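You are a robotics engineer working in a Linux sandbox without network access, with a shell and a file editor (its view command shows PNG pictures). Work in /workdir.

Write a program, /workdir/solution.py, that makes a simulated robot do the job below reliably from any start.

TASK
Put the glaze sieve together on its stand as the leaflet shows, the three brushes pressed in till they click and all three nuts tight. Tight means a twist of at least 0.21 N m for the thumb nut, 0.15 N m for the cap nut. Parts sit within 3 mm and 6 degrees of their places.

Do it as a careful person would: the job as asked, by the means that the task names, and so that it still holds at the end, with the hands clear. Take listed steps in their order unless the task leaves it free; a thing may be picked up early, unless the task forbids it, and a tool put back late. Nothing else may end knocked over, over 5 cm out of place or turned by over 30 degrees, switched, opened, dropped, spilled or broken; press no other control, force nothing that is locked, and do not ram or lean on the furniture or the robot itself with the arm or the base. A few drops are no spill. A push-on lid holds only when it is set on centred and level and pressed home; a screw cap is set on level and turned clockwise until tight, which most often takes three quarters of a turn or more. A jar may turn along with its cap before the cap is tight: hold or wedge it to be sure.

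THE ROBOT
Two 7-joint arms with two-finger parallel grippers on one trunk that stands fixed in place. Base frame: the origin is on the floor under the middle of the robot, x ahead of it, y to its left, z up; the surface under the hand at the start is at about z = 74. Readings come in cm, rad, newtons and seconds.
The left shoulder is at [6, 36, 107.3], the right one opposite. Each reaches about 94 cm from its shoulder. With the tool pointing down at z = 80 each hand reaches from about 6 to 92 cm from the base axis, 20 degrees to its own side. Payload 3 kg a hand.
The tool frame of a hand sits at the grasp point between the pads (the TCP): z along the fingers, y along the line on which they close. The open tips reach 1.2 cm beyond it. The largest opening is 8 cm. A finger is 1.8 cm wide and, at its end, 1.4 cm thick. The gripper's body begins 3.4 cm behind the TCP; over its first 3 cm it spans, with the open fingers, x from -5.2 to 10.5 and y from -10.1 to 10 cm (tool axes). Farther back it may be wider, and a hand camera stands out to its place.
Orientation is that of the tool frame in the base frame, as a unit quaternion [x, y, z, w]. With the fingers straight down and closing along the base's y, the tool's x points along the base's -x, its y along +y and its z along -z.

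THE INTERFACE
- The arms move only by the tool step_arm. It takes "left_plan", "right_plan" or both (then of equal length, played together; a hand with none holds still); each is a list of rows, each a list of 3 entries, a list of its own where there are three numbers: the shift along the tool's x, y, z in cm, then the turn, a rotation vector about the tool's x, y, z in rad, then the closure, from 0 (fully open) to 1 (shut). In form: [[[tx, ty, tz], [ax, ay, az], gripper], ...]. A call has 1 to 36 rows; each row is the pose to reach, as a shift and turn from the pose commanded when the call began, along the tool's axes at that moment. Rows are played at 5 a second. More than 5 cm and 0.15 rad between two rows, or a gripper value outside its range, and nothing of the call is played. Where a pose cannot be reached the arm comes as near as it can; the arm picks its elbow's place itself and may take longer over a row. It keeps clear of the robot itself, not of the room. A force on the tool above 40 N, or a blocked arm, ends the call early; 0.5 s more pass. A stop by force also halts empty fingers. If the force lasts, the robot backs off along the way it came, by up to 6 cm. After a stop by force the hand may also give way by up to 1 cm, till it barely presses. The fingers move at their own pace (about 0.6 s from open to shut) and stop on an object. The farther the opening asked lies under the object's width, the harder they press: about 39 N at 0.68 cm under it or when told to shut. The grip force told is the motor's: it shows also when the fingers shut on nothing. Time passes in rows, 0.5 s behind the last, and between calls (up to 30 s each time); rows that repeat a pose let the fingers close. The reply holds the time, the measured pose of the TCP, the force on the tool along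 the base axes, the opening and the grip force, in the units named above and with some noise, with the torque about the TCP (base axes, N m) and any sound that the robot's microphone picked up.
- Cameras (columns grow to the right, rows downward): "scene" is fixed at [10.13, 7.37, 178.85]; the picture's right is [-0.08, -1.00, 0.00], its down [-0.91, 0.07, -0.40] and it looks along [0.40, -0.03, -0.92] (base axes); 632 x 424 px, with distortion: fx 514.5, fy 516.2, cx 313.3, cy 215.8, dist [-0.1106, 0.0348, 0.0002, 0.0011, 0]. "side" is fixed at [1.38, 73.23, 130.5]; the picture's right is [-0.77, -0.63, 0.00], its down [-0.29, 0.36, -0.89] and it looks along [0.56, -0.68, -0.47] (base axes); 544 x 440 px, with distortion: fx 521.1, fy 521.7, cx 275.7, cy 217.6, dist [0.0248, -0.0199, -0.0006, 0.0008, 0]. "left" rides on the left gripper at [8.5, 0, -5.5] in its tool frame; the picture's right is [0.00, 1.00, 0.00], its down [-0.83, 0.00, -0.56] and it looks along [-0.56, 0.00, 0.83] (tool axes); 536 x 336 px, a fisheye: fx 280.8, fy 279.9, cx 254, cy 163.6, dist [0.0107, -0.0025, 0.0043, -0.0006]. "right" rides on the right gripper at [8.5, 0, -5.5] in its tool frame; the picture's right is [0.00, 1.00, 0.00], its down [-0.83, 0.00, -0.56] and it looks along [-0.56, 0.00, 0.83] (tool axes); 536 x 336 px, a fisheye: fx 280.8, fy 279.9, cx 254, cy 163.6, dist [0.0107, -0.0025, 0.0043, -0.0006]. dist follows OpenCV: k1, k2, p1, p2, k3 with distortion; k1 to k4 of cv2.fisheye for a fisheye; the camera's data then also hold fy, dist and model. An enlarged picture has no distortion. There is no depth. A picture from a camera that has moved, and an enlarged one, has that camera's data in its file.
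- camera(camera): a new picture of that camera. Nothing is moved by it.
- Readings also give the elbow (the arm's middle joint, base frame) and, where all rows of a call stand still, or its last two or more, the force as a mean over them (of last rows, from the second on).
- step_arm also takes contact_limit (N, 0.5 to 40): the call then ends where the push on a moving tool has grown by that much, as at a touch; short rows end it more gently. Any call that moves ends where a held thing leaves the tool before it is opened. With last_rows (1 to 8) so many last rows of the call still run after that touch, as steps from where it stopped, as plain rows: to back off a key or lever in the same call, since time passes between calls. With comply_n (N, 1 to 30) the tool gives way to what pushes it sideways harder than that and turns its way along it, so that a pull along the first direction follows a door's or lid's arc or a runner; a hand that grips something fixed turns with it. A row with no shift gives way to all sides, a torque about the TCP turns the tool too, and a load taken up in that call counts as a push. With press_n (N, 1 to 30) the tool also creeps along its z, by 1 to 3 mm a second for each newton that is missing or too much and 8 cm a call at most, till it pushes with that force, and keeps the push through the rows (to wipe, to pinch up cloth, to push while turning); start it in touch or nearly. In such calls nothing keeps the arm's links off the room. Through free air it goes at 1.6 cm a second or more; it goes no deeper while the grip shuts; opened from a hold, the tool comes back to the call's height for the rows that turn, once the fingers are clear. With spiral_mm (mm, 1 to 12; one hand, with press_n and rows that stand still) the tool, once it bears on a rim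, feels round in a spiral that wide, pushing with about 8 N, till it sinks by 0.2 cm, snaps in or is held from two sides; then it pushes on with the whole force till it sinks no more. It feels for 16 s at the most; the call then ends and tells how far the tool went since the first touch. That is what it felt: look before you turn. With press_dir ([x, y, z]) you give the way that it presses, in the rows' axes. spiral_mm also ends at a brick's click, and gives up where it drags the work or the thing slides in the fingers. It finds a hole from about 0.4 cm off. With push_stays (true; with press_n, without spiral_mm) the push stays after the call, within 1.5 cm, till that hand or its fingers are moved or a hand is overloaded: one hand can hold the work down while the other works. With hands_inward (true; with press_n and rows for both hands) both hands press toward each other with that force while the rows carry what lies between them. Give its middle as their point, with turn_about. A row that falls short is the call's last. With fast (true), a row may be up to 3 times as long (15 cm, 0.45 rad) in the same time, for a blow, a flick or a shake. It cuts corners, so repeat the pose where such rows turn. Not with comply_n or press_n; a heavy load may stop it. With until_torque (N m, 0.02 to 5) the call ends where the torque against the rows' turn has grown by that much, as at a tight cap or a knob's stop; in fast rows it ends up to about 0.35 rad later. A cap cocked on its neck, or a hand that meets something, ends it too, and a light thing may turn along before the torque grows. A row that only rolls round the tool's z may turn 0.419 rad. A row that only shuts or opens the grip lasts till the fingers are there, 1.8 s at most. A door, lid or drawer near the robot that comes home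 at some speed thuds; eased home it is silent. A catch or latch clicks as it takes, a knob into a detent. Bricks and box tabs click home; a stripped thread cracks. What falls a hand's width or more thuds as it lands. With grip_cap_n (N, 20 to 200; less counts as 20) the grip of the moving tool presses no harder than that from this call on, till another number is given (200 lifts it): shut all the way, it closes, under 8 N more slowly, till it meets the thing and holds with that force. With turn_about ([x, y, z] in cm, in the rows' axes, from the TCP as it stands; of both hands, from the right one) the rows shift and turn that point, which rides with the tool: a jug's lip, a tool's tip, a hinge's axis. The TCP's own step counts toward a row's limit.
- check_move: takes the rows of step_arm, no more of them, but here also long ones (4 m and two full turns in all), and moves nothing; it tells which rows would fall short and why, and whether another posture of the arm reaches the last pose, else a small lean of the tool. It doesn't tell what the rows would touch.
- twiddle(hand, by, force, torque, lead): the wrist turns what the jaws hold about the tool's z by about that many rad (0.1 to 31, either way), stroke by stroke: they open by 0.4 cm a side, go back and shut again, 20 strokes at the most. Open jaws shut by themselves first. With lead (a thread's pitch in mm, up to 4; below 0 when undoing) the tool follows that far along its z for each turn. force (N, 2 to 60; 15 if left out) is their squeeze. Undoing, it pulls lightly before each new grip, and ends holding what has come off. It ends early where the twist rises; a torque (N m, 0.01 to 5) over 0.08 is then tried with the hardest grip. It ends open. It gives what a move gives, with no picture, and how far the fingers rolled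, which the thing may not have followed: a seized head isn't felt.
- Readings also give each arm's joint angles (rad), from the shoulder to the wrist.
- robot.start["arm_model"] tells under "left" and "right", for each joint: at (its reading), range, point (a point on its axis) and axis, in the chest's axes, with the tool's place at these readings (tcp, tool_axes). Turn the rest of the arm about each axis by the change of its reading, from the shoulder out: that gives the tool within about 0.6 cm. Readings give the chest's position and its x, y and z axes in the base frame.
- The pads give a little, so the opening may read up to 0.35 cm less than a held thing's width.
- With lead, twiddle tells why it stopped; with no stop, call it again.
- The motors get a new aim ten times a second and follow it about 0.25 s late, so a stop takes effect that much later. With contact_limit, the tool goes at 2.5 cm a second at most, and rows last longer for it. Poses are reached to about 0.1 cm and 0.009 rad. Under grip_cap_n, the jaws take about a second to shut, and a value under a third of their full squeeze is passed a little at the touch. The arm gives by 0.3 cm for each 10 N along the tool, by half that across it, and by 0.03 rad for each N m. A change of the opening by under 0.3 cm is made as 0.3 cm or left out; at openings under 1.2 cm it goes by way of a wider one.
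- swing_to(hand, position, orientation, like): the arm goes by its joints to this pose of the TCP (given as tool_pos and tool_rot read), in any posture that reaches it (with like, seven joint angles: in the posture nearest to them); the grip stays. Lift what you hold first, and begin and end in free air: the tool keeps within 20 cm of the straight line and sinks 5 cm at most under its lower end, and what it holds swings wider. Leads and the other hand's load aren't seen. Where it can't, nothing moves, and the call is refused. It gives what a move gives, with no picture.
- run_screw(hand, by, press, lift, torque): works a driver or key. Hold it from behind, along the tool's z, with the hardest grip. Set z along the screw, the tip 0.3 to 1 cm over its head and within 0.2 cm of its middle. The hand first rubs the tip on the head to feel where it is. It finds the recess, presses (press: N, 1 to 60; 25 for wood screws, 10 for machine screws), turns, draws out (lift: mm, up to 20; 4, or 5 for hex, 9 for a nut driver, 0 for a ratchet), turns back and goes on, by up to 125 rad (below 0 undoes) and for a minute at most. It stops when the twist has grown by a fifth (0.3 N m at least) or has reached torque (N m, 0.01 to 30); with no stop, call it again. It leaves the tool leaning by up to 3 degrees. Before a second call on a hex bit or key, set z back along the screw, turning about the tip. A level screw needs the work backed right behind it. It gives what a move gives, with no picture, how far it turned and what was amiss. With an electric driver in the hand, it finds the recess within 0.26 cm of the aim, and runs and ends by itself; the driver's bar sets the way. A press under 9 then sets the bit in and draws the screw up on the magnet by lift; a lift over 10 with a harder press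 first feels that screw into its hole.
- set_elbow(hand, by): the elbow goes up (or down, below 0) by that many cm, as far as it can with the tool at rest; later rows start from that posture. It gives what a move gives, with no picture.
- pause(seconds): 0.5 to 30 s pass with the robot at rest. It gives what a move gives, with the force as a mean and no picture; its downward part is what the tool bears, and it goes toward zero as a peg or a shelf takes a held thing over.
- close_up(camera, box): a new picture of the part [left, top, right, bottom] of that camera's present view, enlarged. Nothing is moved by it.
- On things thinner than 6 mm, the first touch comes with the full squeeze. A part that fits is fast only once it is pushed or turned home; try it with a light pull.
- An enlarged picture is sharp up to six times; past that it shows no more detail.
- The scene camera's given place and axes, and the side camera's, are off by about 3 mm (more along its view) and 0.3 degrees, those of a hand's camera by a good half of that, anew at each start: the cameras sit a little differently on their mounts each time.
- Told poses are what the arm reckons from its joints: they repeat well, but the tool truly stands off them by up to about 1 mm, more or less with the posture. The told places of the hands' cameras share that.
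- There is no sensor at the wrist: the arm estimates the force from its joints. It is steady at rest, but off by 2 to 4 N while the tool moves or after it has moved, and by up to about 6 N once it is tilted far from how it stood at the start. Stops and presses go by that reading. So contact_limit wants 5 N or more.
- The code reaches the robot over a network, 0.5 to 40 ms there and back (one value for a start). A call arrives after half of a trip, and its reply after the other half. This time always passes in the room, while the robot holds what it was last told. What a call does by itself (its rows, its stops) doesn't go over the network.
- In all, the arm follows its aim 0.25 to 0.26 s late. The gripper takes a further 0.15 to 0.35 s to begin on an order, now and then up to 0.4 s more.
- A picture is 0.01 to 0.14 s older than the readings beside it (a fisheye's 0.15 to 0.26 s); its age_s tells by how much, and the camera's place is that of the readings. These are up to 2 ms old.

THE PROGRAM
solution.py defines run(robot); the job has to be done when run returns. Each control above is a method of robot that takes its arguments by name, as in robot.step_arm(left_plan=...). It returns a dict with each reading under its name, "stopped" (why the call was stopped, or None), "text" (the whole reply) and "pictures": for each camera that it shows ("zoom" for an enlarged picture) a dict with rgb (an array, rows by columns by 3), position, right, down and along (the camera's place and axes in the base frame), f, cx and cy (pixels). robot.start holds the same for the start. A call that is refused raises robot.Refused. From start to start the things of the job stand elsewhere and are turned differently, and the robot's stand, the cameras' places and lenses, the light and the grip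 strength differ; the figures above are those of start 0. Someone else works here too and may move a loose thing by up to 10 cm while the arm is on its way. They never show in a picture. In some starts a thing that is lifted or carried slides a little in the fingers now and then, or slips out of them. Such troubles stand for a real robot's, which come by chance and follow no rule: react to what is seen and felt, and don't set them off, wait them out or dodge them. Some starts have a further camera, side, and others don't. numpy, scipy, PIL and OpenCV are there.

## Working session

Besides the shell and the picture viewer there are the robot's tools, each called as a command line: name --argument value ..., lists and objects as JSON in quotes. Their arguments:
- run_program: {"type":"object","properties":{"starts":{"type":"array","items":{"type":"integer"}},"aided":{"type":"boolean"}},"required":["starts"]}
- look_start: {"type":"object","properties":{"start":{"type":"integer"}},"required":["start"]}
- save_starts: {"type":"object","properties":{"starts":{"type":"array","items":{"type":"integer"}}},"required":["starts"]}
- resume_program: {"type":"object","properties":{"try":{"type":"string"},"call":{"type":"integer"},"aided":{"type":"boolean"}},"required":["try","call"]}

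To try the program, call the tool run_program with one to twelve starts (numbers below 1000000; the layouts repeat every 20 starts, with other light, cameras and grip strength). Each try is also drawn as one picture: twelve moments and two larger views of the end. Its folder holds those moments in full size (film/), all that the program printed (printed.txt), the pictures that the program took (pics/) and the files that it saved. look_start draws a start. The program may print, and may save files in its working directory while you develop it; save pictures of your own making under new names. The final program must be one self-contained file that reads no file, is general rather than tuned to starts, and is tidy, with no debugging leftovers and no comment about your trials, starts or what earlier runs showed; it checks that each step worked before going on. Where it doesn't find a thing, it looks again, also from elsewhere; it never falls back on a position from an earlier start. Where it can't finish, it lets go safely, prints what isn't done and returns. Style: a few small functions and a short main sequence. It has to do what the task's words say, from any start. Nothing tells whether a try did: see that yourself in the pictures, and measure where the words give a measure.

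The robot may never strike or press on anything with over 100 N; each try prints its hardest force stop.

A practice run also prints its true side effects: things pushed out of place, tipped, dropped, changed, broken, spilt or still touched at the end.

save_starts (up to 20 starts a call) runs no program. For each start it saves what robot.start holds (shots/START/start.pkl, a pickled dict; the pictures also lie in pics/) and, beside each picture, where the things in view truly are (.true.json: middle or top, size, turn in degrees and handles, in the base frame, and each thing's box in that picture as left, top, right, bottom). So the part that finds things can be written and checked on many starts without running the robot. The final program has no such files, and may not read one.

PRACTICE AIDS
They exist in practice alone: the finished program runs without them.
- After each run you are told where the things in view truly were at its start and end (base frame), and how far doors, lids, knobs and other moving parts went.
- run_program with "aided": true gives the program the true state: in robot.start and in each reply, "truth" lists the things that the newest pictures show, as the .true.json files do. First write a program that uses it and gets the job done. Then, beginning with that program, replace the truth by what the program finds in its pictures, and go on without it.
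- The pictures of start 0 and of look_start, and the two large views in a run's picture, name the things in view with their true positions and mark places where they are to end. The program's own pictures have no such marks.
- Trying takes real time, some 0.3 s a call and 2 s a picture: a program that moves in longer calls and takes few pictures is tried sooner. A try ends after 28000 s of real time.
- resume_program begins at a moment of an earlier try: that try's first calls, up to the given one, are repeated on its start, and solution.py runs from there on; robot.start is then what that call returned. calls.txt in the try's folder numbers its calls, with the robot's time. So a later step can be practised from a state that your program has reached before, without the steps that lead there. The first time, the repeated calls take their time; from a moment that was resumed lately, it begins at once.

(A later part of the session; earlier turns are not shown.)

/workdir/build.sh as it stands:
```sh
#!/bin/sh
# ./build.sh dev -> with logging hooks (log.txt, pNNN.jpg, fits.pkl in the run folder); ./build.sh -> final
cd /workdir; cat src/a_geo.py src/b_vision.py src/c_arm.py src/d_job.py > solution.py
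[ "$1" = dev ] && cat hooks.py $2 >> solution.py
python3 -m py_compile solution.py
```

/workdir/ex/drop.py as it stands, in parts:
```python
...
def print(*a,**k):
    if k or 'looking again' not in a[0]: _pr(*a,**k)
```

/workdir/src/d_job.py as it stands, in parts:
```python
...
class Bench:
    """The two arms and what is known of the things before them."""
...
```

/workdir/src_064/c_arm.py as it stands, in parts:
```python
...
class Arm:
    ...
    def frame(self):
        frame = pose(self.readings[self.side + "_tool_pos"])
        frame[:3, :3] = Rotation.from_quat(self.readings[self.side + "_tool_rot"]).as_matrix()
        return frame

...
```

run_program --starts '[1500,1503,1504,1505,1507,1508,1509,1515,1516,1519,1527,1528]'

```text
start 1500: the program ran to its end; ended at 1460 s after 617 calls; force stops 0; side effects: none; picture: runs/067_start1500/film.png
truly, at the start (base frame, cm): mesh screen middle [35.0, 27.5, 75.8], turned 96.0 degrees; brush rotor middle [45.6, -13.3, 78.9], turned -34.0 degrees; sieve hopper middle [54.1, 34.0, 77.0], turned -86.0 degrees; sieve bridge middle [73.4, -25.4, 74.6], turned 150.0 degrees; brass bush middle [50.0, -30.1, 75.1], turned 29.0 degrees; sieve crank middle [68.9, 4.3, 76.3], turned -107.0 degrees; sieve brush middle [62.5, 11.1, 75.7], turned -116.0 degrees; sieve brush middle [65.8, -7.2, 75.7], turned -179.0 degrees; sieve brush middle [57.0, -12.2, 75.7], turned 117.0 degrees; thumb nut middle [59.9, 21.5, 74.7], turned -22.0 degrees; thumb nut middle [38.2, 9.0, 74.7], turned -146.0 degrees; cap nut middle [36.2, 2.5, 74.9], turned -9.0 degrees; catch bowl middle [50.6, 8.0, 76.3], turned 6.0 degrees
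truly, at the end (base frame, cm): mesh screen middle [50.5, 8.0, 82.2], turned 81.0 degrees; brush rotor middle [51.4, 8.1, 87.1], turned -88.0 degrees; sieve hopper middle [50.6, 8.0, 84.0], turned -107.0 degrees; sieve bridge middle [50.5, 8.1, 87.6], turned -84.0 degrees; brass bush middle [50.6, 8.0, 88.1], turned 81.0 degrees; sieve crank middle [50.9, 5.6, 91.9], turned -83.0 degrees; sieve brush middle [53.9, 8.1, 82.6], turned -102.0 degrees; sieve brush middle [49.0, 5.1, 82.6], turned 2.0 degrees; sieve brush middle [48.8, 10.8, 82.6], turned 172.0 degrees; thumb nut middle [49.6, 17.7, 89.0], turned 11.0 degrees; thumb nut middle [51.7, -1.6, 89.0], turned 134.0 degrees; cap nut middle [50.6, 8.0, 91.7], turned 137.0 degrees
The sieve is together.
real 1630 s

start 1503: the program ran to its end; ended at 1468 s after 661 calls; force stops 1, the hardest at 40 N; side effects: none; picture: runs/067_start1503/film.png
truly, at the start (base frame, cm): mesh screen middle [47.4, 21.7, 75.8], turned 177.0 degrees; brush rotor middle [35.3, -29.8, 78.9], turned -66.0 degrees; sieve hopper middle [64.8, 14.8, 77.0], turned -106.0 degrees; sieve bridge middle [49.6, -39.6, 74.6], turned -92.0 degrees; brass bush middle [41.5, -41.8, 75.1], turned 61.0 degrees; sieve crank middle [62.7, -19.7, 76.3], turned 52.0 degrees; sieve brush middle [41.9, -3.9, 75.7], turned 15.0 degrees; sieve brush middle [37.0, -8.4, 75.7], turned 79.0 degrees; sieve brush middle [58.7, -32.1, 75.7], turned -149.0 degrees; thumb nut middle [67.0, -10.0, 74.7], turned 107.0 degrees; thumb nut middle [43.2, 4.7, 74.7], turned 90.0 degrees; cap nut middle [31.8, -0.1, 74.9], turned -104.0 degrees; catch bowl middle [52.6, -5.3, 76.3], turned -6.0 degrees; leaflet middle [84.6, -10.3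, 87.3], turned -95.0 degrees
truly, at the end (base frame, cm): mesh screen middle [52.5, -5.3, 82.2], turned 171.0 degrees; brush rotor middle [53.4, -5.4, 87.1], turned -99.0 degrees; sieve hopper middle [52.6, -5.3, 84.0], turned -110.0 degrees; sieve bridge middle [52.5, -5.4, 87.6], turned -96.0 degrees; brass bush middle [52.6, -5.3, 88.2], turned 96.0 degrees; sieve crank middle [52.4, -7.8, 91.9], turned -93.0 degrees; sieve brush middle [55.8, -5.8, 82.6], turned -124.0 degrees; sieve brush middle [51.3, -2.2, 82.6], turned 143.0 degrees; sieve brush middle [50.5, -7.8, 82.6], turned 58.0 degrees; thumb nut middle [51.5, -15.0, 89.0], turned 144.0 degrees; thumb nut middle [53.6, 4.3, 89.0], turned -13.0 degrees; cap nut middle [52.6, -5.3, 91.7], turned 142.0 degrees
The sieve is together.
real 1645 s

start 1504: the program ran to its end; ended at 1544 s after 679 calls; force stops 0; side effects: none; picture: runs/067_start1504/film.png
truly, at the start (base frame, cm): mesh screen middle [63.2, 14.9, 75.8], turned 180.0 degrees; brush rotor middle [61.3, -38.4, 78.9], turned -45.0 degrees; sieve hopper middle [79.4, 4.9, 77.0], turned -104.0 degrees; sieve bridge middle [73.9, -40.4, 74.6], turned -87.0 degrees; brass bush middle [45.7, -51.1, 75.1], turned 153.0 degrees; sieve crank middle [46.7, -5.9, 76.3], turned -96.0 degrees; sieve brush middle [45.2, -22.5, 75.7], turned 6.0 degrees; sieve brush middle [53.1, -21.2, 75.7], turned 98.0 degrees; sieve brush middle [79.1, -23.8, 75.7], turned 178.0 degrees; thumb nut middle [74.0, -22.1, 74.7], turned -140.0 degrees; thumb nut middle [81.6, -8.0, 74.7], turned -87.0 degrees; cap nut middle [49.0, 12.1, 74.9], turned -9.0 degrees; catch bowl middle [63.8, -13.4, 76.3], turned -12.0 degrees
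truly, at the end (base frame, cm): mesh screen middle [63.8, -13.4, 82.2], turned 177.0 degrees; brush rotor middle [64.6, -13.6, 87.1], turned -105.0 degrees; sieve hopper middle [63.8, -13.4, 84.0], turned -87.0 degrees; sieve bridge middle [63.8, -13.4, 87.6], turned -102.0 degrees; brass bush middle [63.8, -13.5, 88.1], turned -147.0 degrees; sieve crank middle [63.4, -15.9, 91.9], turned -100.0 degrees; sieve brush middle [63.0, -10.2, 82.6], turned 50.0 degrees; sieve brush middle [67.0, -14.3, 82.6], turned 63.0 degrees; sieve brush middle [61.5, -15.7, 82.6], turned 81.0 degrees; thumb nut middle [61.7, -22.9, 89.0], turned 162.0 degrees; thumb nut middle [65.9, -3.9, 89.0], turned -164.0 degrees; cap nut middle [63.8, -13.4, 91.7], turned -73.0 degrees
The sieve is together.
real 1714 s

start 1505: the program ran to its end; ended at 1586 s after 719 calls; force stops 0; side effects: none; picture: runs/067_start1505/film.png
truly, at the start (base frame, cm): mesh screen middle [51.7, 46.2, 75.8], turned -114.0 degrees; brush rotor middle [55.0, -12.0, 78.9], turned -59.0 degrees; sieve hopper middle [72.7, 34.9, 77.0], turned 111.0 degrees; sieve bridge middle [70.8, -29.8, 74.6], turned 143.0 degrees; brass bush middle [54.2, -22.2, 75.1], turned 115.0 degrees; sieve crank middle [78.2, 10.4, 76.3], turned 97.0 degrees; sieve brush middle [58.6, -2.2, 75.7], turned -8.0 degrees; sieve brush middle [48.2, 8.5, 75.7], turned -162.0 degrees; sieve brush middle [76.4, 1.7, 75.7], turned 42.0 degrees; thumb nut middle [53.6, 24.4, 74.7], turned -163.0 degrees; thumb nut middle [48.0, 25.4, 74.7], turned 31.0 degrees; cap nut middle [82.3, -8.3, 74.9], turned -55.0 degrees; catch bowl middle [66.7, 12.1, 76.3], turned 2.0 degrees
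truly, at the end (base frame, cm): mesh screen middle [66.7, 12.0, 82.2], turned -143.0 degrees; brush rotor middle [67.5, 12.0, 87.1], turned -91.0 degrees; sieve hopper middle [66.8, 12.0, 84.0], turned 135.0 degrees; sieve bridge middle [66.7, 12.0, 87.6], turned -87.0 degrees; brass bush middle [66.7, 12.0, 88.2], turned 96.0 degrees; sieve crank middle [66.9, 9.5, 91.9], turned -86.0 degrees; sieve brush middle [70.0, 12.0, 82.6], turned 111.0 degrees; sieve brush middle [65.1, 14.9, 82.6], turned 46.0 degrees; sieve brush middle [65.0, 9.2, 82.6], turned 93.0 degrees; thumb nut middle [66.4, 21.8, 89.0], turned 111.0 degrees; thumb nut middle [67.1, 2.4, 89.0], turned 16.0 degrees; cap nut middle [66.7, 12.0, 91.7], turned -105.0 degrees
The sieve is together.
real 1833 s

start 1507: the program ran to its end; ended at 1624 s after 682 calls; force stops 1, the hardest at 68 N; side effects: none; picture: runs/067_start1507/film.png
truly, at the start (base frame, cm): mesh screen middle [38.6, 37.7, 75.8], turned 13.0 degrees; brush rotor middle [43.6, -11.4, 78.9], turned -125.0 degrees; sieve hopper middle [56.8, 35.4, 77.0], turned -95.0 degrees; sieve bridge middle [53.6, -14.3, 74.6], turned -96.0 degrees; brass bush middle [39.2, -25.9, 75.1], turned -158.0 degrees; sieve crank middle [68.8, -19.2, 76.3], turned -177.0 degrees; sieve brush middle [30.6, -25.4, 75.7], turned 155.0 degrees; sieve brush middle [42.1, 2.2, 75.7], turned 151.0 degrees; sieve brush middle [69.0, -11.9, 75.7], turned -54.0 degrees; thumb nut middle [61.5, -2.0, 74.7], turned 43.0 degrees; thumb nut middle [60.5, 5.2, 74.7], turned 128.0 degrees; cap nut middle [65.1, 22.6, 74.9], turned -103.0 degrees; catch bowl middle [50.7, 12.3, 76.3], turned -1.0 degrees; leaflet middle [78.1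, 14.9, 87.3], turned -90.0 degrees
truly, at the end (base frame, cm): mesh screen middle [50.6, 12.3, 82.2], turned -7.0 degrees; brush rotor middle [51.4, 12.3, 87.1], turned -94.0 degrees; sieve hopper middle [50.7, 12.3, 84.0], turned -73.0 degrees; sieve bridge middle [50.7, 12.3, 87.6], turned -91.0 degrees; brass bush middle [50.6, 12.3, 88.1], turned -136.0 degrees; sieve crank middle [50.7, 9.8, 91.9], turned -89.0 degrees; sieve brush middle [53.9, 12.1, 82.6], turned 31.0 degrees; sieve brush middle [49.2, 15.3, 82.6], turned 29.0 degrees; sieve brush middle [48.8, 9.6, 82.6], turned 3.0 degrees; thumb nut middle [50.5, 2.6, 89.0], turned -25.0 degrees; thumb nut middle [50.8, 22.0, 89.0], turned -102.0 degrees; cap nut middle [50.6, 12.3, 91.7], turned 74.0 degrees
The sieve is together.
real 1839 s

start 1508: the program ran to its end; ended at 1594 s after 700 calls; force stops 0; side effects: none; picture: runs/067_start1508/film.png
truly, at the start (base frame, cm): mesh screen middle [51.3, 29.6, 75.8], turned -103.0 degrees; brush rotor middle [41.6, -1.3, 78.9], turned 176.0 degrees; sieve hopper middle [71.9, 38.7, 77.0], turned -93.0 degrees; sieve bridge middle [69.8, -19.4, 74.6], turned -39.0 degrees; brass bush middle [53.9, -23.4, 75.1], turned -133.0 degrees; sieve crank middle [72.4, 22.9, 76.3], turned 38.0 degrees; sieve brush middle [38.4, -23.4, 75.7], turned 7.0 degrees; sieve brush middle [49.1, 10.4, 75.7], turned -4.0 degrees; sieve brush middle [46.1, -17.8, 75.7], turned -127.0 degrees; thumb nut middle [62.3, -1.8, 74.7], turned 70.0 degrees; thumb nut middle [44.6, 20.1, 74.7], turned 158.0 degrees; cap nut middle [49.3, 16.9, 74.9], turned 105.0 degrees; catch bowl middle [60.7, 13.2, 76.3], turned -13.0 degrees
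truly, at the end (base frame, cm): mesh screen middle [60.7, 13.3, 82.2], turned -126.0 degrees; brush rotor middle [61.5, 13.1, 87.1], turned -106.0 degrees; sieve hopper middle [60.6, 13.2, 84.0], turned -104.0 degrees; sieve bridge middle [60.7, 13.2, 87.6], turned 77.0 degrees; brass bush middle [60.7, 13.3, 88.2], turned -119.0 degrees; sieve crank middle [60.3, 10.8, 91.9], turned -100.0 degrees; sieve brush middle [63.9, 12.4, 82.6], turned -49.0 degrees; sieve brush middle [59.9, 16.5, 82.6], turned -110.0 degrees; sieve brush middle [58.4, 11.0, 82.6], turned 31.0 degrees; thumb nut middle [58.5, 3.7, 89.0], turned 21.0 degrees; thumb nut middle [62.8, 22.7, 89.0], turned 129.0 degrees; cap nut middle [60.7, 13.3, 91.7], turned 128.0 degrees
Mishap: the cap nut does not go in.
The sieve is together.
real 1859 s

start 1509: the program ran to its end; ended at 1564 s after 694 calls; force stops 0; side effects: none; picture: runs/067_start1509/film.png
truly, at the start (base frame, cm): mesh screen middle [48.3, 28.8, 75.8], turned 98.0 degrees; brush rotor middle [44.7, -12.8, 78.9], turned -4.0 degrees; sieve hopper middle [68.2, 31.4, 77.0], turned 92.0 degrees; sieve bridge middle [71.6, -24.9, 74.6], turned -97.0 degrees; brass bush middle [59.7, -25.3, 75.1], turned 77.0 degrees; sieve crank middle [85.7, -24.2, 76.3], turned -160.0 degrees; sieve brush middle [42.0, -24.2, 75.7], turned -106.0 degrees; sieve brush middle [53.0, -33.9, 75.7], turned 165.0 degrees; sieve brush middle [73.2, -4.3, 75.7], turned -53.0 degrees; thumb nut middle [48.2, 9.9, 74.7], turned -39.0 degrees; thumb nut middle [55.0, -13.7, 74.7], turned 105.0 degrees; cap nut middle [45.5, 5.1, 74.9], turned -3.0 degrees; catch bowl middle [63.1, 4.2, 76.3], turned -6.0 degrees
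truly, at the end (base frame, cm): mesh screen middle [63.0, 4.3, 82.2], turned 85.0 degrees; brush rotor middle [63.8, 4.1, 87.1], turned -99.0 degrees; sieve hopper middle [63.0, 4.2, 84.0], turned 69.0 degrees; sieve bridge middle [63.0, 4.2, 87.6], turned -95.0 degrees; brass bush middle [63.0, 4.2, 88.2], turned 101.0 degrees; sieve crank middle [62.9, 1.8, 91.9], turned -94.0 degrees; sieve brush middle [61.9, 7.4, 82.6], turned -55.0 degrees; sieve brush middle [60.9, 1.7, 82.6], turned -18.0 degrees; sieve brush middle [66.3, 3.7, 82.6], turned -2.0 degrees; thumb nut middle [64.0, 13.9, 89.0], turned -89.0 degrees; thumb nut middle [62.1, -5.4, 89.0], turned 87.0 degrees; cap nut middle [63.0, 4.3, 91.7], turned -152.0 degrees
Mishap: the screen slipped out of the fingers.
The sieve is together.
real 1768 s

start 1515: the program ran to its end; ended at 1420 s after 623 calls; force stops 0; side effects: none; picture: runs/067_start1515/film.png
truly, at the start (base frame, cm): mesh screen middle [43.0, 28.6, 75.8], turned 159.0 degrees; brush rotor middle [38.4, -10.7, 78.9], turned 177.0 degrees; sieve hopper middle [63.3, 36.3, 77.0], turned 163.0 degrees; sieve bridge middle [60.8, -28.5, 74.6], turned 97.0 degrees; brass bush middle [26.4, -10.5, 75.1], turned 21.0 degrees; sieve crank middle [36.6, -32.2, 76.3], turned -66.0 degrees; sieve brush middle [59.8, 10.4, 75.7], turned 178.0 degrees; sieve brush middle [38.1, -18.3, 75.7], turned 76.0 degrees; sieve brush middle [52.9, -34.8, 75.7], turned 75.0 degrees; thumb nut middle [67.1, 6.7, 74.7], turned -101.0 degrees; thumb nut middle [61.3, -7.0, 74.7], turned 1.0 degrees; cap nut middle [39.6, 5.2, 74.9], turned -119.0 degrees; leaflet middle [82.2, -10.6, 87.3], turned -100.0 degrees; catch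 bowl middle [51.8, -0.1, 76.3], turned -4.0 degrees
truly, at the end (base frame, cm): mesh screen middle [51.9, -0.1, 82.2], turned 154.0 degrees; brush rotor middle [52.7, -0.2, 87.1], turned -97.0 degrees; sieve hopper middle [51.9, -0.1, 84.0], turned 90.0 degrees; sieve bridge middle [51.8, -0.1, 87.6], turned 86.0 degrees; brass bush middle [51.9, -0.1, 88.2], turned 77.0 degrees; sieve crank middle [51.8, -2.6, 91.9], turned -92.0 degrees; sieve brush middle [50.6, 3.0, 82.6], turned -105.0 degrees; sieve brush middle [49.9, -2.7, 82.6], turned -109.0 degrees; sieve brush middle [55.2, -0.5, 82.6], turned 18.0 degrees; thumb nut middle [52.5, 9.6, 89.0], turned 2.0 degrees; thumb nut middle [51.2, -9.8, 89.0], turned -49.0 degrees; cap nut middle [51.9, -0.1, 91.7], turned -121.0 degrees
The sieve is together.
real 1587 s

start 1516: the program ran to its end; ended at 1442 s after 652 calls; force stops 1, the hardest at 40 N; side effects: none; picture: runs/067_start1516/film.png
truly, at the start (base frame, cm): mesh screen middle [36.8, 13.1, 75.8], turned 1.0 degrees; brush rotor middle [33.0, -23.1, 78.9], turned 126.0 degrees; sieve hopper middle [57.1, 23.2, 77.0], turned 9.0 degrees; sieve bridge middle [67.4, -14.8, 74.6], turned 86.0 degrees; brass bush middle [56.1, -24.9, 75.1], turned -145.0 degrees; sieve crank middle [63.0, -33.8, 76.3], turned 60.0 degrees; sieve brush middle [57.4, -18.4, 75.7], turned -10.0 degrees; sieve brush middle [43.9, -41.6, 75.7], turned -79.0 degrees; sieve brush middle [43.0, -25.5, 75.7], turned 127.0 degrees; thumb nut middle [67.6, 3.3, 74.7], turned 141.0 degrees; thumb nut middle [32.0, 2.7, 74.7], turned -166.0 degrees; cap nut middle [48.6, -19.9, 74.9], turned -1.0 degrees; catch bowl middle [51.3, -3.1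, 76.3], turned -6.0 degrees; leaflet middle [82.6, -8.0, 87.3], turned -93.0 degrees
truly, at the end (base frame, cm): mesh screen middle [51.3, -3.2, 82.2], turned 12.0 degrees; brush rotor middle [52.2, -3.3, 87.1], turned -98.0 degrees; sieve hopper middle [51.4, -3.2, 84.0], turned -44.0 degrees; sieve bridge middle [51.4, -3.1, 87.6], turned 84.0 degrees; brass bush middle [51.3, -3.1, 88.2], turned -112.0 degrees; sieve crank middle [51.2, -5.7, 91.9], turned -93.0 degrees; sieve brush middle [49.3, -5.8, 82.6], turned 110.0 degrees; sieve brush middle [50.1, -0.1, 82.6], turned 27.0 degrees; sieve brush middle [54.6, -3.7, 82.6], turned 47.0 degrees; thumb nut middle [52.3, 6.5, 89.0], turned 52.0 degrees; thumb nut middle [50.3, -12.8, 89.0], turned 143.0 degrees; cap nut middle [51.4, -3.2, 91.7], turned 61.0 degrees
The sieve is together.
real 1685 s

start 1519: the program ran to its end; ended at 1546 s after 670 calls; force stops 0; side effects: none; picture: runs/067_start1519/film.png
truly, at the start (base frame, cm): mesh screen middle [45.5, 38.0, 75.8], turned -159.0 degrees; brush rotor middle [42.6, -32.4, 78.9], turned 173.0 degrees; sieve hopper middle [64.6, 28.4, 77.0], turned 66.0 degrees; sieve bridge middle [56.2, -34.8, 74.6], turned 87.0 degrees; brass bush middle [48.7, -14.2, 75.1], turned -137.0 degrees; sieve crank middle [43.8, -1.5, 76.3], turned 107.0 degrees; sieve brush middle [54.2, -8.3, 75.7], turned -50.0 degrees; sieve brush middle [79.7, -19.2, 75.7], turned -26.0 degrees; sieve brush middle [46.1, -24.2, 75.7], turned 86.0 degrees; thumb nut middle [42.2, -10.5, 74.7], turned -172.0 degrees; thumb nut middle [38.0, 9.9, 74.7], turned -161.0 degrees; cap nut middle [35.6, -10.5, 74.9], turned -138.0 degrees; catch bowl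 middle [55.4, 5.3, 76.3], turned -4.0 degrees
truly, at the end (base frame, cm): mesh screen middle [55.3, 5.2, 82.2], turned 176.0 degrees; brush rotor middle [56.2, 5.1, 87.1], turned -97.0 degrees; sieve hopper middle [55.4, 5.2, 84.0], turned 74.0 degrees; sieve bridge middle [55.3, 5.3, 87.6], turned 86.0 degrees; brass bush middle [55.4, 5.2, 88.2], turned -110.0 degrees; sieve crank middle [55.3, 2.7, 91.9], turned -91.0 degrees; sieve brush middle [53.4, 2.6, 82.6], turned -68.0 degrees; sieve brush middle [58.6, 4.9, 82.6], turned 125.0 degrees; sieve brush middle [54.1, 8.3, 82.6], turned 161.0 degrees; thumb nut middle [54.8, -4.4, 89.0], turned 173.0 degrees; thumb nut middle [56.0, 15.0, 89.0], turned 179.0 degrees; cap nut middle [55.4, 5.2, 91.7], turned 116.0 degrees
The sieve is together.
real 1795 s

start 1527: the program ran to its end; ended at 1787 s after 962 calls; force stops 1, the hardest at 40 N; side effects: none; picture: runs/067_start1527/film.png
truly, at the start (base frame, cm): mesh screen middle [38.6, 37.7, 75.8], turned 13.0 degrees; brush rotor middle [43.6, -11.4, 78.9], turned -125.0 degrees; sieve hopper middle [56.8, 35.4, 77.0], turned -95.0 degrees; sieve bridge middle [53.6, -14.3, 74.6], turned -96.0 degrees; brass bush middle [39.2, -25.9, 75.1], turned -158.0 degrees; sieve crank middle [68.8, -19.2, 76.3], turned -177.0 degrees; sieve brush middle [30.6, -25.4, 75.7], turned 155.0 degrees; sieve brush middle [42.1, 2.2, 75.7], turned 151.0 degrees; sieve brush middle [69.0, -11.9, 75.7], turned -54.0 degrees; thumb nut middle [61.5, -2.0, 74.7], turned 43.0 degrees; thumb nut middle [60.5, 5.2, 74.7], turned 128.0 degrees; cap nut middle [65.1, 22.6, 74.9], turned -103.0 degrees; leaflet middle [78.1, 14.9, 87.3],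 turned -90.0 degrees; catch bowl middle [50.7, 12.3, 76.3], turned -1.0 degrees
truly, at the end (base frame, cm): mesh screen middle [50.7, 12.4, 82.2], turned -9.0 degrees; brush rotor middle [51.5, 12.3, 87.1], turned -95.0 degrees; sieve hopper middle [50.7, 12.3, 84.0], turned -104.0 degrees; sieve bridge middle [50.7, 12.3, 87.6], turned -91.0 degrees; brass bush middle [50.7, 12.4, 88.1], turned -144.0 degrees; sieve crank middle [50.7, 9.9, 91.9], turned -89.0 degrees; sieve brush middle [54.0, 12.1, 82.6], turned 53.0 degrees; sieve brush middle [49.3, 15.4, 82.6], turned 30.0 degrees; sieve brush middle [48.8, 9.7, 82.6], turned 0.0 degrees; thumb nut middle [50.5, 2.6, 89.0], turned -20.0 degrees; thumb nut middle [50.8, 22.0, 89.0], turned -82.0 degrees; cap nut middle [50.7, 12.4, 91.7], turned 87.0 degrees
Mishap: no hand can get at the screen.
Mishap: the brush slipped out of the fingers.
The sieve is together.
real 2061 s

start 1528: the program ran to its end; ended at 1500 s after 640 calls; force stops 0; side effects: none; picture: runs/067_start1528/film.png
truly, at the start (base frame, cm): mesh screen middle [51.3, 29.6, 75.8], turned -103.0 degrees; brush rotor middle [41.6, -1.3, 78.9], turned 176.0 degrees; sieve hopper middle [71.9, 38.7, 77.0], turned -93.0 degrees; sieve bridge middle [69.8, -19.4, 74.6], turned -39.0 degrees; brass bush middle [53.9, -23.4, 75.1], turned -133.0 degrees; sieve crank middle [72.4, 22.9, 76.3], turned 38.0 degrees; sieve brush middle [38.4, -23.4, 75.7], turned 7.0 degrees; sieve brush middle [49.1, 10.4, 75.7], turned -4.0 degrees; sieve brush middle [46.1, -17.8, 75.7], turned -127.0 degrees; thumb nut middle [62.3, -1.8, 74.7], turned 70.0 degrees; thumb nut middle [44.6, 20.1, 74.7], turned 158.0 degrees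; cap nut middle [49.3, 16.9, 74.9], turned 105.0 degrees; catch bowl middle [60.7, 13.2, 76.3], turned -13.0 degrees
truly, at the end (base frame, cm): mesh screen middle [60.6, 13.1, 82.2], turned -118.0 degrees; brush rotor middle [61.4, 12.9, 87.1], turned -105.0 degrees; sieve hopper middle [60.6, 13.2, 84.0], turned -103.0 degrees; sieve bridge middle [60.7, 13.1, 87.6], turned 77.0 degrees; brass bush middle [60.6, 13.1, 88.1], turned -148.0 degrees; sieve crank middle [60.1, 10.7, 91.9], turned -100.0 degrees; sieve brush middle [63.7, 12.2, 82.6], turned -46.0 degrees; sieve brush middle [59.7, 16.3, 82.6], turned -101.0 degrees; sieve brush middle [58.2, 10.8, 82.6], turned 33.0 degrees; thumb nut middle [58.5, 3.7, 89.0], turned -44.0 degrees; thumb nut middle [62.8, 22.7, 89.0], turned -176.0 degrees; cap nut middle [60.6, 13.1, 91.7], turned -169.0 degrees
The sieve is together.
real 1724 s
```

```bash
cd /workdir && cp -r src src_067; W=260 ./lg 067 1507 "" 3000 | grep -B5 -A3 "passed its limit"; echo; W=200 ./lg 067 1508 "MOUNT cap" 42 | grep -v "find_load\|elbow"; echo;  W=200 ./lg 067 1527 "MOUNT screen" 75 | grep -v "elbow\| ok$"
```

```text
 587 453 fit is_seated p066 BRUSH 0.85 [52.17 9.56 81.06] y176.8 t0.9 d [0.08 0.01 0.11] 
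 587 453 fit is_seated p066 BRUSH 0.87 [52.18 9.55 81.05] y176.8 t0.9 d [0.08 0.01 0.12] 
 587 453 leave_seated ok
 587 453 === MOUNT pressing brush 1 in call 294
 593 465 elbow right [34.98, -55.01, 110.0] [-0.53 -0.66 -0.05]
 603 482 step_arm 307 left {'cl': 22} [52.1, 9.74, 85.5] F [1.1, -1.1, 0.6] w 0.96 ['heard: snap', 'row 11 (left hand): the force on the tool passed its limit at 68 N (the readings are from after the stop); the commanded pose is now the me']
 604 484 === MOUNT hopper call 308
 610 484 in_reach plan_to_seat 150 hopper 5.7 left [ 52. 41. 80. -140. 0. 55.] [ 44. 16. 87. -121. 0. 55.]
 617 498 recognise p067 hopper r2 0.66 [57. 35.43 74. ] y0.0 t0.0

1181 1087 === MOUNT cap nut call 520
1186 1096 in_reach plan_to_seat 150 cap nut 4.0 left [ 49. 17. 76. -40. 0. -35.] [ 61. 13. 93. -41. 0. -35.]
1192 1106 recognise p099 cap nut r2 0.77 [49.24 17.02 74. ] y0.0 t0.0
1192 1106 look_at ok 0.27
1196 1115 pick_up ok
1204 1123 fit find_seat p100 SQUARE 0.82 [60.54 13.38 82.2 ] y-160.6 t0.0 d [-0.25 0.14 0. ] 
1204 1123 aim goal [ 60.39 13.49 93.34 -40.83 0.02 -34.66] held [0.95 0.02 1.7 ]
1207 1125 fit find_seat p101 SQUARE 0.87 [60.48 13.44 82.2 ] y-160.5 t0.0 d [-0.06 0.06 0. ] 
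1207 1125 aim goal [ 60.21 13.62 93.35 -41.01 0.09 -35.31] held [0.87 0.04 1.78]
1213 1132 step_arm 551 left {'cl': 10} [60.23, 13.56, 93.78] F [-0.8, 2.9, -2.5] w 2.52 ["row 8 (left hand): CONTACT
1217 1134 fit find_seat p102 SQUARE 0.85 [60.48 13.44 82.2 ] y-160.4 t0.0 d [-0. -0. 0.] 
1217 1134 aim goal [ 60.19 13.64 93.36 -40.85 0.26 -36.03] held [0.87 0.03 1.8 ]
1219 1136 fit find_seat p103 SQUARE 0.91 [60.44 13.5 82.2 ] y-160.6 t0.0 d [-0.04 0.06 0. ] 
1219 1136 aim goal [ 60.14 13.68 93.37 -40.96 0.53 -36.73] held [0.9 0.04 1.78]
1224 1139 step_arm 559 left {'cl': 10} [60.2, 13.71, 93.75] F [0.3, 1.6, -1.6] w 2.52 ["row 8 (left hand): CONTACT
1265 1156 step_arm 560 left {'press_n': 9} [60.11, 13.35, 93.74] F [2.7, 4.0, 7.5] w 2.52 ['the left tool went since the first touch: [-0.14, -0.34, 0.0]']
1269 1159 fit find_seat p104 SQUARE 0.86 [60.41 13.47 82.2 ] y-160.6 t0.0 d [-0.03 -0.03 0. ] 
1269 1159 aim goal [ 60.11 13.67 93.4 -40.13 0.27 -36.01] held [0.89 0.03 1.83]
1272 1160 fit find_seat p105 SQUARE 0.91 [60.39 13.5 82.2 ] y-160.6 t0.0 d [-0.02 0.03 0. ] 
1272 1160 aim goal [ 60.11 13.68 93.37 -40.13 0.06 -35.79] held [0.89 0.05 1.79]
1276 1164 step_arm 568 left {'cl': 10} [60.15, 13.74, 93.75] F [-1.2, 1.8, -0.9] w 2.52 ["row 8 (left hand): CONTACT
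1316 1181 step_arm 569 left {'press_n': 9} [60.07, 13.47, 93.76] F [2.5, 2.4, 6.7] w 2.52 ['the left tool went since the first touch: [-0.07, -0.28, 0.0]']
1322 1182 set_in TROUBLE the cap nut does not go in
1336 1198 step_arm 575 left {'cl': 7} [49.21, 17.07, 75.88] F [1.7, 2.1, 0.5] w 2.52 []
1341 1202 recognise p106 cap nut r2 0.69 [49.18 17.12 74. ] y0.0 t0.0
1341 1202 look_at ok 0.40
1341 1202 stand_down ok
1346 1212 free_hands ok
1351 1212 in_reach plan_to_seat 150 cap nut 4.2 left [ 49. 17. 76. 0. 0. -35.] [ 61. 13. 93. -41. 0. -35.]
1359 1224 recognise p110 cap nut r2 0.75 [49.15 17.06 74. ] y0.0 t0.0
1359 1224 look_at ok 0.28
1363 1231 pick_up ok

 218 42 === MOUNT screen call 60
 252 42 in_reach plan_to_open_spot 28 cap nut 2.2 left [ 65. 23. 76. -20. 0. 0.] [ 35. 6. 76. -120. 0. 0.]
 260 86 recognise p037 cap nut r2 0.76 [65.1 22.59 74. ] y0.0 t0.0
 260 86 look_at ok 0.11
 280 106 step_arm 77 left {'cl': 7} [34.75, 6.12, 75.5] F [-1.2, -1.6, 0.8] w 2.48 ["row 9 (left hand): CONTACT
 285 109 recognise p038 cap nut r2 0.69 [34.76 6.22 74. ] y0.0 t0.0
 285 109 look_at ok 0.10
 288 109 in_reach plan_to_open_spot 150 thumb nut 3.3 left [ 61. 5. 76. -10. 0. 10.] [ 40. 20. 76. -200. 0. 10.]
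 297 124 recognise p039 thumb nut r2 0.67 [60.51 5.21 74. ] y0.0 t0.0
 297 124 look_at ok 0.13
 318 149 step_arm 102 left {'cl': 7} [40.49, 19.96, 75.59] F [-2.8, 0.1, 2.9] w 2.86 []
 325 154 recognise p040 thumb nut r2 0.72 [40.5 19.9 74. ] y0.0 t0.0
 325 154 look_at ok 0.04
 327 154 check left: row 5, 6, 7, 8, 9, 10, 11 (row 5: joint 5, 6 at its end (1 is at the shoulder); short by 2.7 cm and 0.349 rad; another pos
 328 154 check left: row 5, 6, 8, 9, 10, 11 (row 5: joint 5, 6 at its end (1 is at the shoulder); short by 2.4 cm and 0.297 rad; another postur
 328 154 check left: row 5, 6, 7, 8, 9, 10, 11, 12 (row 5: joint 5, 6 at its end (1 is at the shoulder); short by 0.6 cm and 0.105 rad; another
 328 154 check left: row 5, 6, 8, 9, 10, 11 (row 5: joint 5, 6 at its end (1 is at the shoulder); short by 2.5 cm and 0.279 rad; another postur
 328 154 check left: row 5, 6, 7, 8, 9, 10, 11 (row 5: joint 5, 6 at its end (1 is at the shoulder); short by 2.7 cm and 0.349 rad; another pos
 328 154 check left: row 5, 6, 8, 9, 10, 11 (row 5: joint 5, 6 at its end (1 is at the shoulder); short by 2.4 cm and 0.297 rad; another postur
 329 154 check left: row 5, 6, 7, 8, 9, 10, 11, 12 (row 5: joint 5, 6 at its end (1 is at the shoulder); short by 0.6 cm and 0.105 rad; another
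 329 154 check left: row 5, 6, 7, 8, 9, 10, 11, 12 (row 5: joint 5, 6 at its end (1 is at the shoulder); short by 1.1 cm and 0.157 rad; another
 329 154 check left: row 5, 6, 8, 9, 10, 11 (row 5: joint 5, 6 at its end (1 is at the shoulder); short by 2.5 cm and 0.279 rad; another postur
 329 154 check left: row 4, 5, 7, 8, 9, 10 (row 4: joint 5, 6 at its end (1 is at the shoulder); short by 1.0 cm and 0.122 rad; another posture
 330 154 check left: row 5, 6, 7, 8, 9, 10, 11, 12 (row 5: joint 5, 6 at its end (1 is at the shoulder); short by 1.1 cm and 0.157 rad; another
 330 154 check left: row 5, 6, 7, 8, 9, 10, 11, 12 (row 5: joint 5, 6 at its end (1 is at the shoulder); short by 1.5 cm and 0.244 rad; another
 330 154 check left: row 4, 5, 7, 8, 9, 10 (row 4: joint 5, 6 at its end (1 is at the shoulder); short by 1.0 cm and 0.122 rad; another posture
 330 154 check left: row 5, 6, 7, 8, 9, 10, 11, 12 (row 5: joint 5, 6 at its end (1 is at the shoulder); short by 2.4 cm and 0.349 rad; another
 331 154 check left: row 5, 6, 7, 8, 9, 10, 11, 12, 13 (row 5: joint 5, 6 at its end (1 is at the shoulder); short by 2.4 cm and 0.349 rad; ano
 331 154 check left: row 5, 6, 7, 8, 9, 10, 11, 12 (row 5: joint 5, 6 at its end (1 is at the shoulder); short by 1.5 cm and 0.244 rad; another
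 331 154 check left: row 4, 5, 6, 7, 8, 9, 10, 11 (row 4: joint 5, 6 at its end (1 is at the shoulder); short by 0.9 cm and 0.122 rad; another 
 331 154 check left: row 4, 5, 6, 7, 8, 9, 10, 11 (row 4: joint 5, 6 at its end (1 is at the shoulder); short by 0.9 cm and 0.122 rad; another 
 332 154 check left: row 4, 5, 7, 8, 9, 10 (row 4: joint 5, 6 at its end (1 is at the shoulder); short by 0.9 cm and 0.105 rad; another posture
 332 154 check left: row 5, 6, 7, 8, 9, 10, 11, 12, 13 (row 5: joint 5, 6 at its end (1 is at the shoulder); short by 3.2 cm and 0.471 rad; ano
 332 154 check left: row 5, 6, 7, 8, 9, 10, 11, 12, 13 (row 5: joint 5, 6 at its end (1 is at the shoulder); short by 3.2 cm and 0.471 rad; ano
 332 154 check left: row 6, 7, 8, 9, 10, 11, 12, 13, 14 (row 6: joint 5, 6 at its end (1 is at the shoulder); short by 2.7 cm and 0.436 rad; an
 333 154 check left: row 4, 5, 7, 8, 9, 10 (row 4: joint 5, 6 at its end (1 is at the shoulder); short by 0.9 cm and 0.105 rad; another posture
 333 154 check left: row 4, 5, 6, 7, 8, 9, 10, 11 (row 4: joint 5, 6 at its end (1 is at the shoulder); short by 0.5 cm and 0.052 rad; another 
 333 154 check left: row 4, 5, 6, 7, 8, 9, 10, 11 (row 4: joint 5, 6 at its end (1 is at the shoulder); short by 0.5 cm and 0.052 rad; another 
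 334 154 check left: row 4, 5, 6, 7, 8, 9, 10, 11, 12, 13 (row 4: joint 5, 6 at its end (1 is at the shoulder); short by 0.3 cm and 0.07 rad; a
 334 154 check left: row 6, 7, 8, 9, 10, 11, 12, 13 (row 6: joint 5, 6 at its end (1 is at the shoulder); short by 2.7 cm and 0.436 rad; anothe
 334 154 check left: row 4, 5, 6, 7, 8, 9, 10, 11, 12, 13 (row 4: joint 5, 6 at its end (1 is at the shoulder); short by 0.3 cm and 0.07 rad; a
 334 154 check left: row 4, 5, 7, 8, 9, 10 (row 4: joint 5, 6 at its end (1 is at the shoulder); short by 0.9 cm and 0.07 rad; another posture 
 335 154 check left: row 5, 6, 7, 8, 9, 10, 11 (row 5: joint 5, 6 at its end (1 is at the shoulder); short by 3.3 cm and 0.401 rad; another pos
 335 154 check left: row 4, 5, 7, 8, 9, 10 (row 4: joint 5, 6 at its end (1 is at the shoulder); short by 0.9 cm and 0.07 rad; another posture 
 335 154 check left: row 5, 6, 7, 8, 9, 10, 11 (row 5: joint 5, 6 at its end (1 is at the shoulder); short by 3.3 cm and 0.401 rad; another pos
 335 154 check left: row 5, 6, 7, 8, 9, 10, 11, 12, 13, 14 (row 5: joint 5, 6 at its end (1 is at the shoulder); short by 0.3 cm and 0.07 rad; 
 336 154 check left: row 5, 6, 7, 8, 9, 10, 11, 12, 13, 14 (row 5: joint 5, 6 at its end (1 is at the shoulder); short by 0.3 cm and 0.07 rad; 
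 336 154 check left: row 5, 6, 7, 8, 9, 10, 11, 12, 13, 14 (row 5: joint 5, 6 at its end (1 is at the shoulder); short by 2.0 cm and 0.349 rad;
 336 154 check left: row 5, 6, 7, 8, 9, 10, 11, 12, 13, 14, 15 (row 5: joint 5, 6 at its end (1 is at the shoulder); short by 2.0 cm and 0.349 
 336 154 check left: row 4, 6, 7, 8, 9 (row 4: joint 5, 6 at its end (1 is at the shoulder); short by 5.1 cm and 0.401 rad; another posture of 
 337 154 check left: row 10, 11, 12 (row 10: joint 6, 7 at its end (1 is at the shoulder); short by 10.6 cm and 0.279 rad; another posture of t
 337 154 check left: row 4, 5, 6, 7, 8, 9, 10 (row 4: joint 5, 6 at its end (1 is at the shoulder); short by 1.6 cm and 0.192 rad; another post
 337 154 check left: row 4, 6, 7, 8, 9 (row 4: joint 5, 6 at its end (1 is at the shoulder); short by 5.1 cm and 0.401 rad; another posture of 
 337 154 in_reach plan_to_seat 150 None
 339 154 check left: row 13, 14, 15 (row 13: joint 5, 6 at its end (1 is at the shoulder); short by 2.5 cm and 0.07 rad; another posture of the
 340 154 check left: row 12, 13, 14 (row 12: joint 5, 6 at its end (1 is at the shoulder); short by 3.7 cm and 0.105 rad; another posture of th
 340 154 check left: row 12, 13 (row 12: joint 5, 6 at its end (1 is at the shoulder); short by 19.4 cm and 0.471 rad; another posture of the a
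 340 154 check left: row 5, 11, 12, 13 (row 5: joint 5, 6 at its end (1 is at the shoulder); short by 3.4 cm and 0.384 rad; another posture of 
 341 154 check left: row 9, 10, 11, 12, 13, 16, 17, 18 (row 9: joint 6, 7 at its end (1 is at the shoulder); short by 1.6 cm and 0.314 rad; ano
 341 154 check left: row 11, 12, 13, 14 (row 11: joint 6, 7 at its end (1 is at the shoulder); short by 4.9 cm and 0.14 rad; another posture of
 341 154 check left: row 4, 5, 6, 10, 11, 12 (row 4: joint 5, 6 at its end (1 is at the shoulder); short by 3.3 cm and 0.349 rad; another postu
 342 154 check left: row 7, 11, 12, 13 (row 7: joint 5, 6, 7 at its end (1 is at the shoulder); short by 0.9 cm and 0.14 rad; another posture o
 342 154 check left: row 11, 12, 13 (row 11: joint 5, 6, 7 at its end (1 is at the shoulder); short by 13.3 cm and 0.314 rad; another posture o
 343 154 check left: row 12, 13, 14, 15 (row 12: joint 6, 7 at its end (1 is at the shoulder); short by 9.7 cm and 0.349 rad; another posture o
 343 154 check left: row 4, 5, 6, 8, 10, 11, 12 (row 4: joint 5, 6 at its end (1 is at the shoulder); short by 3.9 cm and 0.384 rad; another po
 343 154 check left: row 7, 11, 12, 13, 14 (row 7: joint 5, 6, 7 at its end (1 is at the shoulder); short by 0.9 cm and 0.14 rad; another postu
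 344 154 check left: row 5, 6, 10, 11, 12 (row 5: joint 5, 6 at its end (1 is at the shoulder); short by 1.8 cm and 0.192 rad; another posture 
 344 154 check left: row 11, 12, 13, 14 (row 11: joint 5, 6 at its end (1 is at the shoulder); short by 7.3 cm and 0.209 rad; another posture o
 344 154 check left: row 5, 6, 8, 9, 10, 11, 12 (row 5: joint 5, 6 at its end (1 is at the shoulder); short by 3.9 cm and 0.419 rad; another po
 344 154 check left: row 4, 5, 6, 8, 9, 10, 11, 12 (row 4: joint 5, 6 at its end (1 is at the shoulder); short by 0.7 cm and 0.07 rad; another 
 345 154 check left: row 5, 6, 9, 10, 11, 12 (row 5: joint 5, 6 at its end (1 is at the shoulder); short by 1.8 cm and 0.192 rad; another postu
```

```bash
cd /workdir && grep -H "passed its limit" runs/0[4-6]*_start*/log.txt | sed -E "s/runs\///; s/\/log.txt://; s/\(the readings.*//; s/the force on the tool passed its limit//" | awk '{$2="";print}' | cut -c1-190 | sort -t'a' -k1,1 | awk '{n=$(NF-1); print n, $0}' | sort -rn | head -50; grep -h "heard: snap" runs/0[4-6]*_start*/log.txt | grep -o "'cl': [0-9]*" | sort | uniq -c
```

```text
85 060_start1107  145 step_arm 105 right {} [41.93, -19.38, 77.67] F [-0.8, 0.1, 0.0] w 2.85 ['stopped in row 23 (right hand): at 85 N
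68 067_start1507  482 step_arm 307 left {'contact_limit': 22} [52.1, 9.74, 85.5] F [1.1, -1.1, 0.6] w 0.96 ['heard: snap', 'stopped in row 11 (left hand): at 68 N
49 064_start1328  216 step_arm 163 left {'contact_limit': 22} [62.79, 15.52, 85.54] F [-2.6, -0.4, 4.5] w 0.0 ['heard: snap', 'stopped in row 12 (left hand): at 49 N
41 063_start717  313 step_arm 214 left {'contact_limit': 22} [64.45, 15.67, 85.5] F [0.5, 0.9, 2.0] w 0.03 ['heard: snap', 'stopped in row 14 (left hand): at 41 N
40 067_start15271936  twiddle 911 left {'by': 15} [50.84, 12.0, 92.37] F [-1.7, 0.3, -0.6] w 2.52 ['stopped: at 40 N
40 067_start1516  444 step_arm 295 right {'press_n': 7} [67.17, -14.86, 76.51] F [0.6, 1.1, 0.8] w 3.2 ['stopped in row 2 (right hand): at 40 N
40 067_start1503  582 step_arm 386 right {'contact_limit': 26} [52.54, -5.3, 90.55] F [0.7, -0.1, 5.0] w 2.07 ['stopped in row 14 (right hand): at 40 N
40 065_start1412  563 step_arm 378 right {'contact_limit': 26} [60.97, -2.13, 90.45] F [1.5, 2.0, 1.1] w 2.05 ['stopped in row 13 (right hand): at 40 N
40 065_start14031125  step_arm 509 right {'contact_limit': 7} [36.02, -14.1, 77.71] F [-0.7, -0.6, -0.5] w 1.73 ['stopped in row 10 (right hand): at 40 N
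40 064_start1309  548 step_arm 350 right {'contact_limit': 26} [63.17, 4.32, 90.5] F [-2.0, 2.8, 2.5] w 2.04 ['stopped in row 16 (right hand): at 40 N
40 064_start1308  617 step_arm 406 left {'contact_limit': 26} [60.86, 13.03, 90.48] F [-0.8, 0.9, 3.3] w 2.17 ['stopped in row 18 (left hand): at 40 N
40 063_start1224  527 step_arm 344 right {} [73.98, -40.57, 76.4] F [-0.2, 0.3, -0.7] w 3.2 ['stopped in row 1 (right hand): at 40 N
40 062_start12121419  twiddle 585 right {'by': 15} [60.68, -1.99, 92.68] F [-0.5, 0.5, 0.1] w 3.94 ['stopped: at 40 N
40 060_start1107  243 step_arm 167 right {'contact_limit': 7} [36.11, -11.4, 75.59] F [-0.5, 0.5, -1.2] w 2.85 ['stopped in row 9 (right hand): at 40 N
40 060_start1105  586 step_arm 382 left {} [66.93, 12.18, 90.57] F [0.0, -0.4, 1.5] w 2.16 ['stopped in row 1 (left hand): at 40 N
40 059_start10341814  twiddle 568 right {'by': 15} [54.71, -9.36, 92.22] F [-2.5, -1.7, -0.8] w 3.94 ['stopped: at 40 N
40 059_start1022  555 step_arm 361 right {'contact_limit': 26} [57.78, 2.64, 90.49] F [0.5, 2.0, 2.3] w 2.13 ['stopped in row 18 (right hand): at 40 N
40 059_start1012  672 step_arm 456 right {'contact_limit': 26} [61.03, -2.01, 90.54] F [-2.6, -1.0, -0.2] w 2.08 ['stopped in row 13 (right hand): at 40 N
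40 059_start10061950  twiddle 738 left {'by': 15} [65.57, 3.92, 92.32] F [1.2, 0.0, 0.9] w 2.57 ['stopped: at 40 N
40 051_start818  661 step_arm 424 right {'contact_limit': 10} [68.01, 1.18, 89.71] F [-1.9, 2.8, 1.1] w 2.9 ['stopped in row 1 (right hand): at 40 N
40 049_start711  857 step_arm 535 left {'contact_limit': 26} [63.1, 7.06, 90.55] F [-3.0, 0.7, 0.7] w 2.09 ['stopped in row 17 (left hand): at 40 N
40 045_start703  516 step_arm 345 right {'contact_limit': 32} [52.49, -5.26, 90.48] F [-0.9, 1.1, 1.4] w 2.08 ['stopped in row 17 (right hand): at 40 N
40 044_start619  528 step_arm 334 right {} [55.43, 5.21, 90.51] F [0.2, -0.2, 0.4] w 2.12 ['stopped in row 1 (right hand): at 40 N
40 044_start613  603 step_arm 392 right {} [66.2, 0.81, 90.51] F [-0.8, -0.9, 0.3] w 2.05 ['stopped in row 1 (right hand): at 40 N
40 044_start5111509  twiddle 642 right {'by': 15} [62.82, 6.95, 92.41] F [0.1, -0.9, -0.4] w 3.99 ['stopped: at 40 N
40 044_start511  636 step_arm 411 left {'contact_limit': 30} [63.05, 7.02, 90.6] F [-1.2, -0.4, 1.9] w 2.13 ['stopped in row 9 (left hand): at 40 N
40 044_start511  601 step_arm 383 left {} [62.94, 7.02, 90.59] F [-0.8, -0.2, 1.1] w 2.13 ['stopped in row 2 (left hand): at 40 N
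40 044_start508  522 step_arm 342 left {'contact_limit': 30} [60.85, 13.31, 90.47] F [0.0, -0.7, 3.3] w 2.2 ['stopped in row 16 (left hand): at 40 N
40 041_start508  516 step_arm 332 left {} [60.73, 13.18, 90.47] F [0.8, -0.2, 0.9] w 2.17 ['stopped in row 1 (left hand): at 40 N
40 041_start507  713 step_arm 497 right {'contact_limit': 32} [50.72, 12.46, 90.48] F [0.8, -1.5, 0.8] w 2.09 ['stopped in row 12 (right hand): at 40 N
40 041_start5021518  twiddle 572 right {'by': 15} [57.37, 2.53, 92.36] F [-1.2, -0.9, -1.1] w 2.45 ['stopped: at 40 N
40 041_start501  550 step_arm 363 left {'contact_limit': 32} [56.28, 7.28, 90.53] F [-1.3, 1.1, 0.5] w 2.06 ['stopped in row 9 (left hand): at 40 N
40 041_start501  536 step_arm 352 left {'contact_limit': 10} [56.18, 7.29, 89.52] F [-0.6, 2.0, 0.6] w 2.86 ['stopped in row 1 (left hand): at 40 N
40 040_start425  685 step_arm 437 left {} [66.99, 12.14, 90.44] F [-1.7, 0.7, 1.2] w 2.24 ['stopped in row 1 (left hand): at 40 N
40 040_start407  649 step_arm 401 right {} [50.59, 12.27, 90.47] F [-1.2, -0.6, 0.2] w 2.11 ['stopped in row 1 (right hand): at 40 N
```

```bash
cd /workdir && grep -h "heard: snap" runs/067_start1507/log.txt runs/064_start1328/log.txt runs/063_start717/log.txt | cut -c1-330; sed -n 296,310p runs/067_start1507/calls.txt; cat > ex/press.py <<'E'

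def run(robot):
    bench = Bench(robot); arm = bench.arms[0]
    print(arm.frame[:3,3], arm.width)
    z=arm.frame[2,3]
    for i in range(16):
        r = robot.step_arm(left_plan=[[[0,0,.1],[0,0,0],1]]*3)
        print(i, r['left_tool_pos'], r['left_ft_force'], r['left_torque'], r['stopped'], [l for l in r['text'].splitlines() if l.startswith('heard')])
        if r['left_ft_force'][2]>28 or r['stopped']: break
E
./build.sh dev ex/press.py
```

```text
 466  321   step_arm 207 left {'contact_limit': 22} [52.48, 14.83, 85.53] F [1.7, 1.6, 2.9] w 0.0 ['heard: snap', "stopped in row 12 (left hand): the force on the tool changed by as much as was asked; the commanded pose now lies on the row's line, as far along as t"]
 538  400   step_arm 257 right {'contact_limit': 22} [47.55, 12.62, 85.53] F [0.6, -1.3, 1.4] w 0.0 ['heard: snap', "stopped in row 13 (right hand): the force on the tool changed by as much as was asked; the commanded pose now lies on the row's line, as far along as "]
 603  482   step_arm 307 left {'contact_limit': 22} [52.1, 9.74, 85.5] F [1.1, -1.1, 0.6] w 0.96 ['heard: snap', 'stopped in row 11 (left hand): the force on the tool passed its limit at 68 N (the readings are from after the stop); the commanded pose is now the me']
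 383  216   step_arm 163 left {'contact_limit': 22} [62.79, 15.52, 85.54] F [-2.6, -0.4, 4.5] w 0.0 ['heard: snap', 'stopped in row 12 (left hand): the force on the tool passed its limit at 49 N (the readings are from after the stop); the commanded pose is now the me']
 432  285   step_arm 205 right {'contact_limit': 22} [57.92, 13.98, 85.54] F [-1.1, -1.2, 3.2] w 0.0 ['heard: snap', "stopped in row 14 (right hand): the force on the tool changed by as much as was asked; the commanded pose now lies on the row's line, as far along as "]
 484  358   step_arm 244 left {'contact_limit': 22} [61.61, 10.32, 85.52] F [-0.3, -0.5, 2.4] w 0.0 ['heard: snap', "stopped in row 13 (left hand): the force on the tool changed by as much as was asked; the commanded pose now lies on the row's line, as far along as t"]
 296  243   step_arm 164 left {'contact_limit': 22} [64.63, 10.56, 85.51] F [-0.1, -0.1, 3.4] w 0.0 ['heard: snap', "stopped in row 11 (left hand): the force on the tool changed by as much as was asked; the commanded pose now lies on the row's line, as far along as t"]
 352  313   step_arm 214 left {'contact_limit': 22} [64.45, 15.67, 85.5] F [0.5, 0.9, 2.0] w 0.03 ['heard: snap', 'stopped in row 14 (left hand): the force on the tool passed its limit at 41 N (the readings are from after the stop); the commanded pose is now the me']
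 471  445   step_arm 298 right {'contact_limit': 22} [59.67, 13.04, 85.51] F [-1.6, 0.5, 1.4] w 0.0 ['heard: snap', "stopped in row 13 (right hand): the force on the tool changed by as much as was asked; the commanded pose now lies on the row's line, as far along as "]
296 455.9 s step_arm
297 463.4 s step_arm
298 465.2 s set_elbow
299 465.9 s step_arm
300 471.6 s step_arm
301 472.4 s step_arm
302 477.0 s step_arm
303 477.9 s step_arm
304 478.6 s step_arm
305 479.3 s step_arm
306 480.0 s step_arm
307 482.6 s step_arm
308 484.1 s step_arm
309 487.1 s check_move
310 488.7 s step_arm
```

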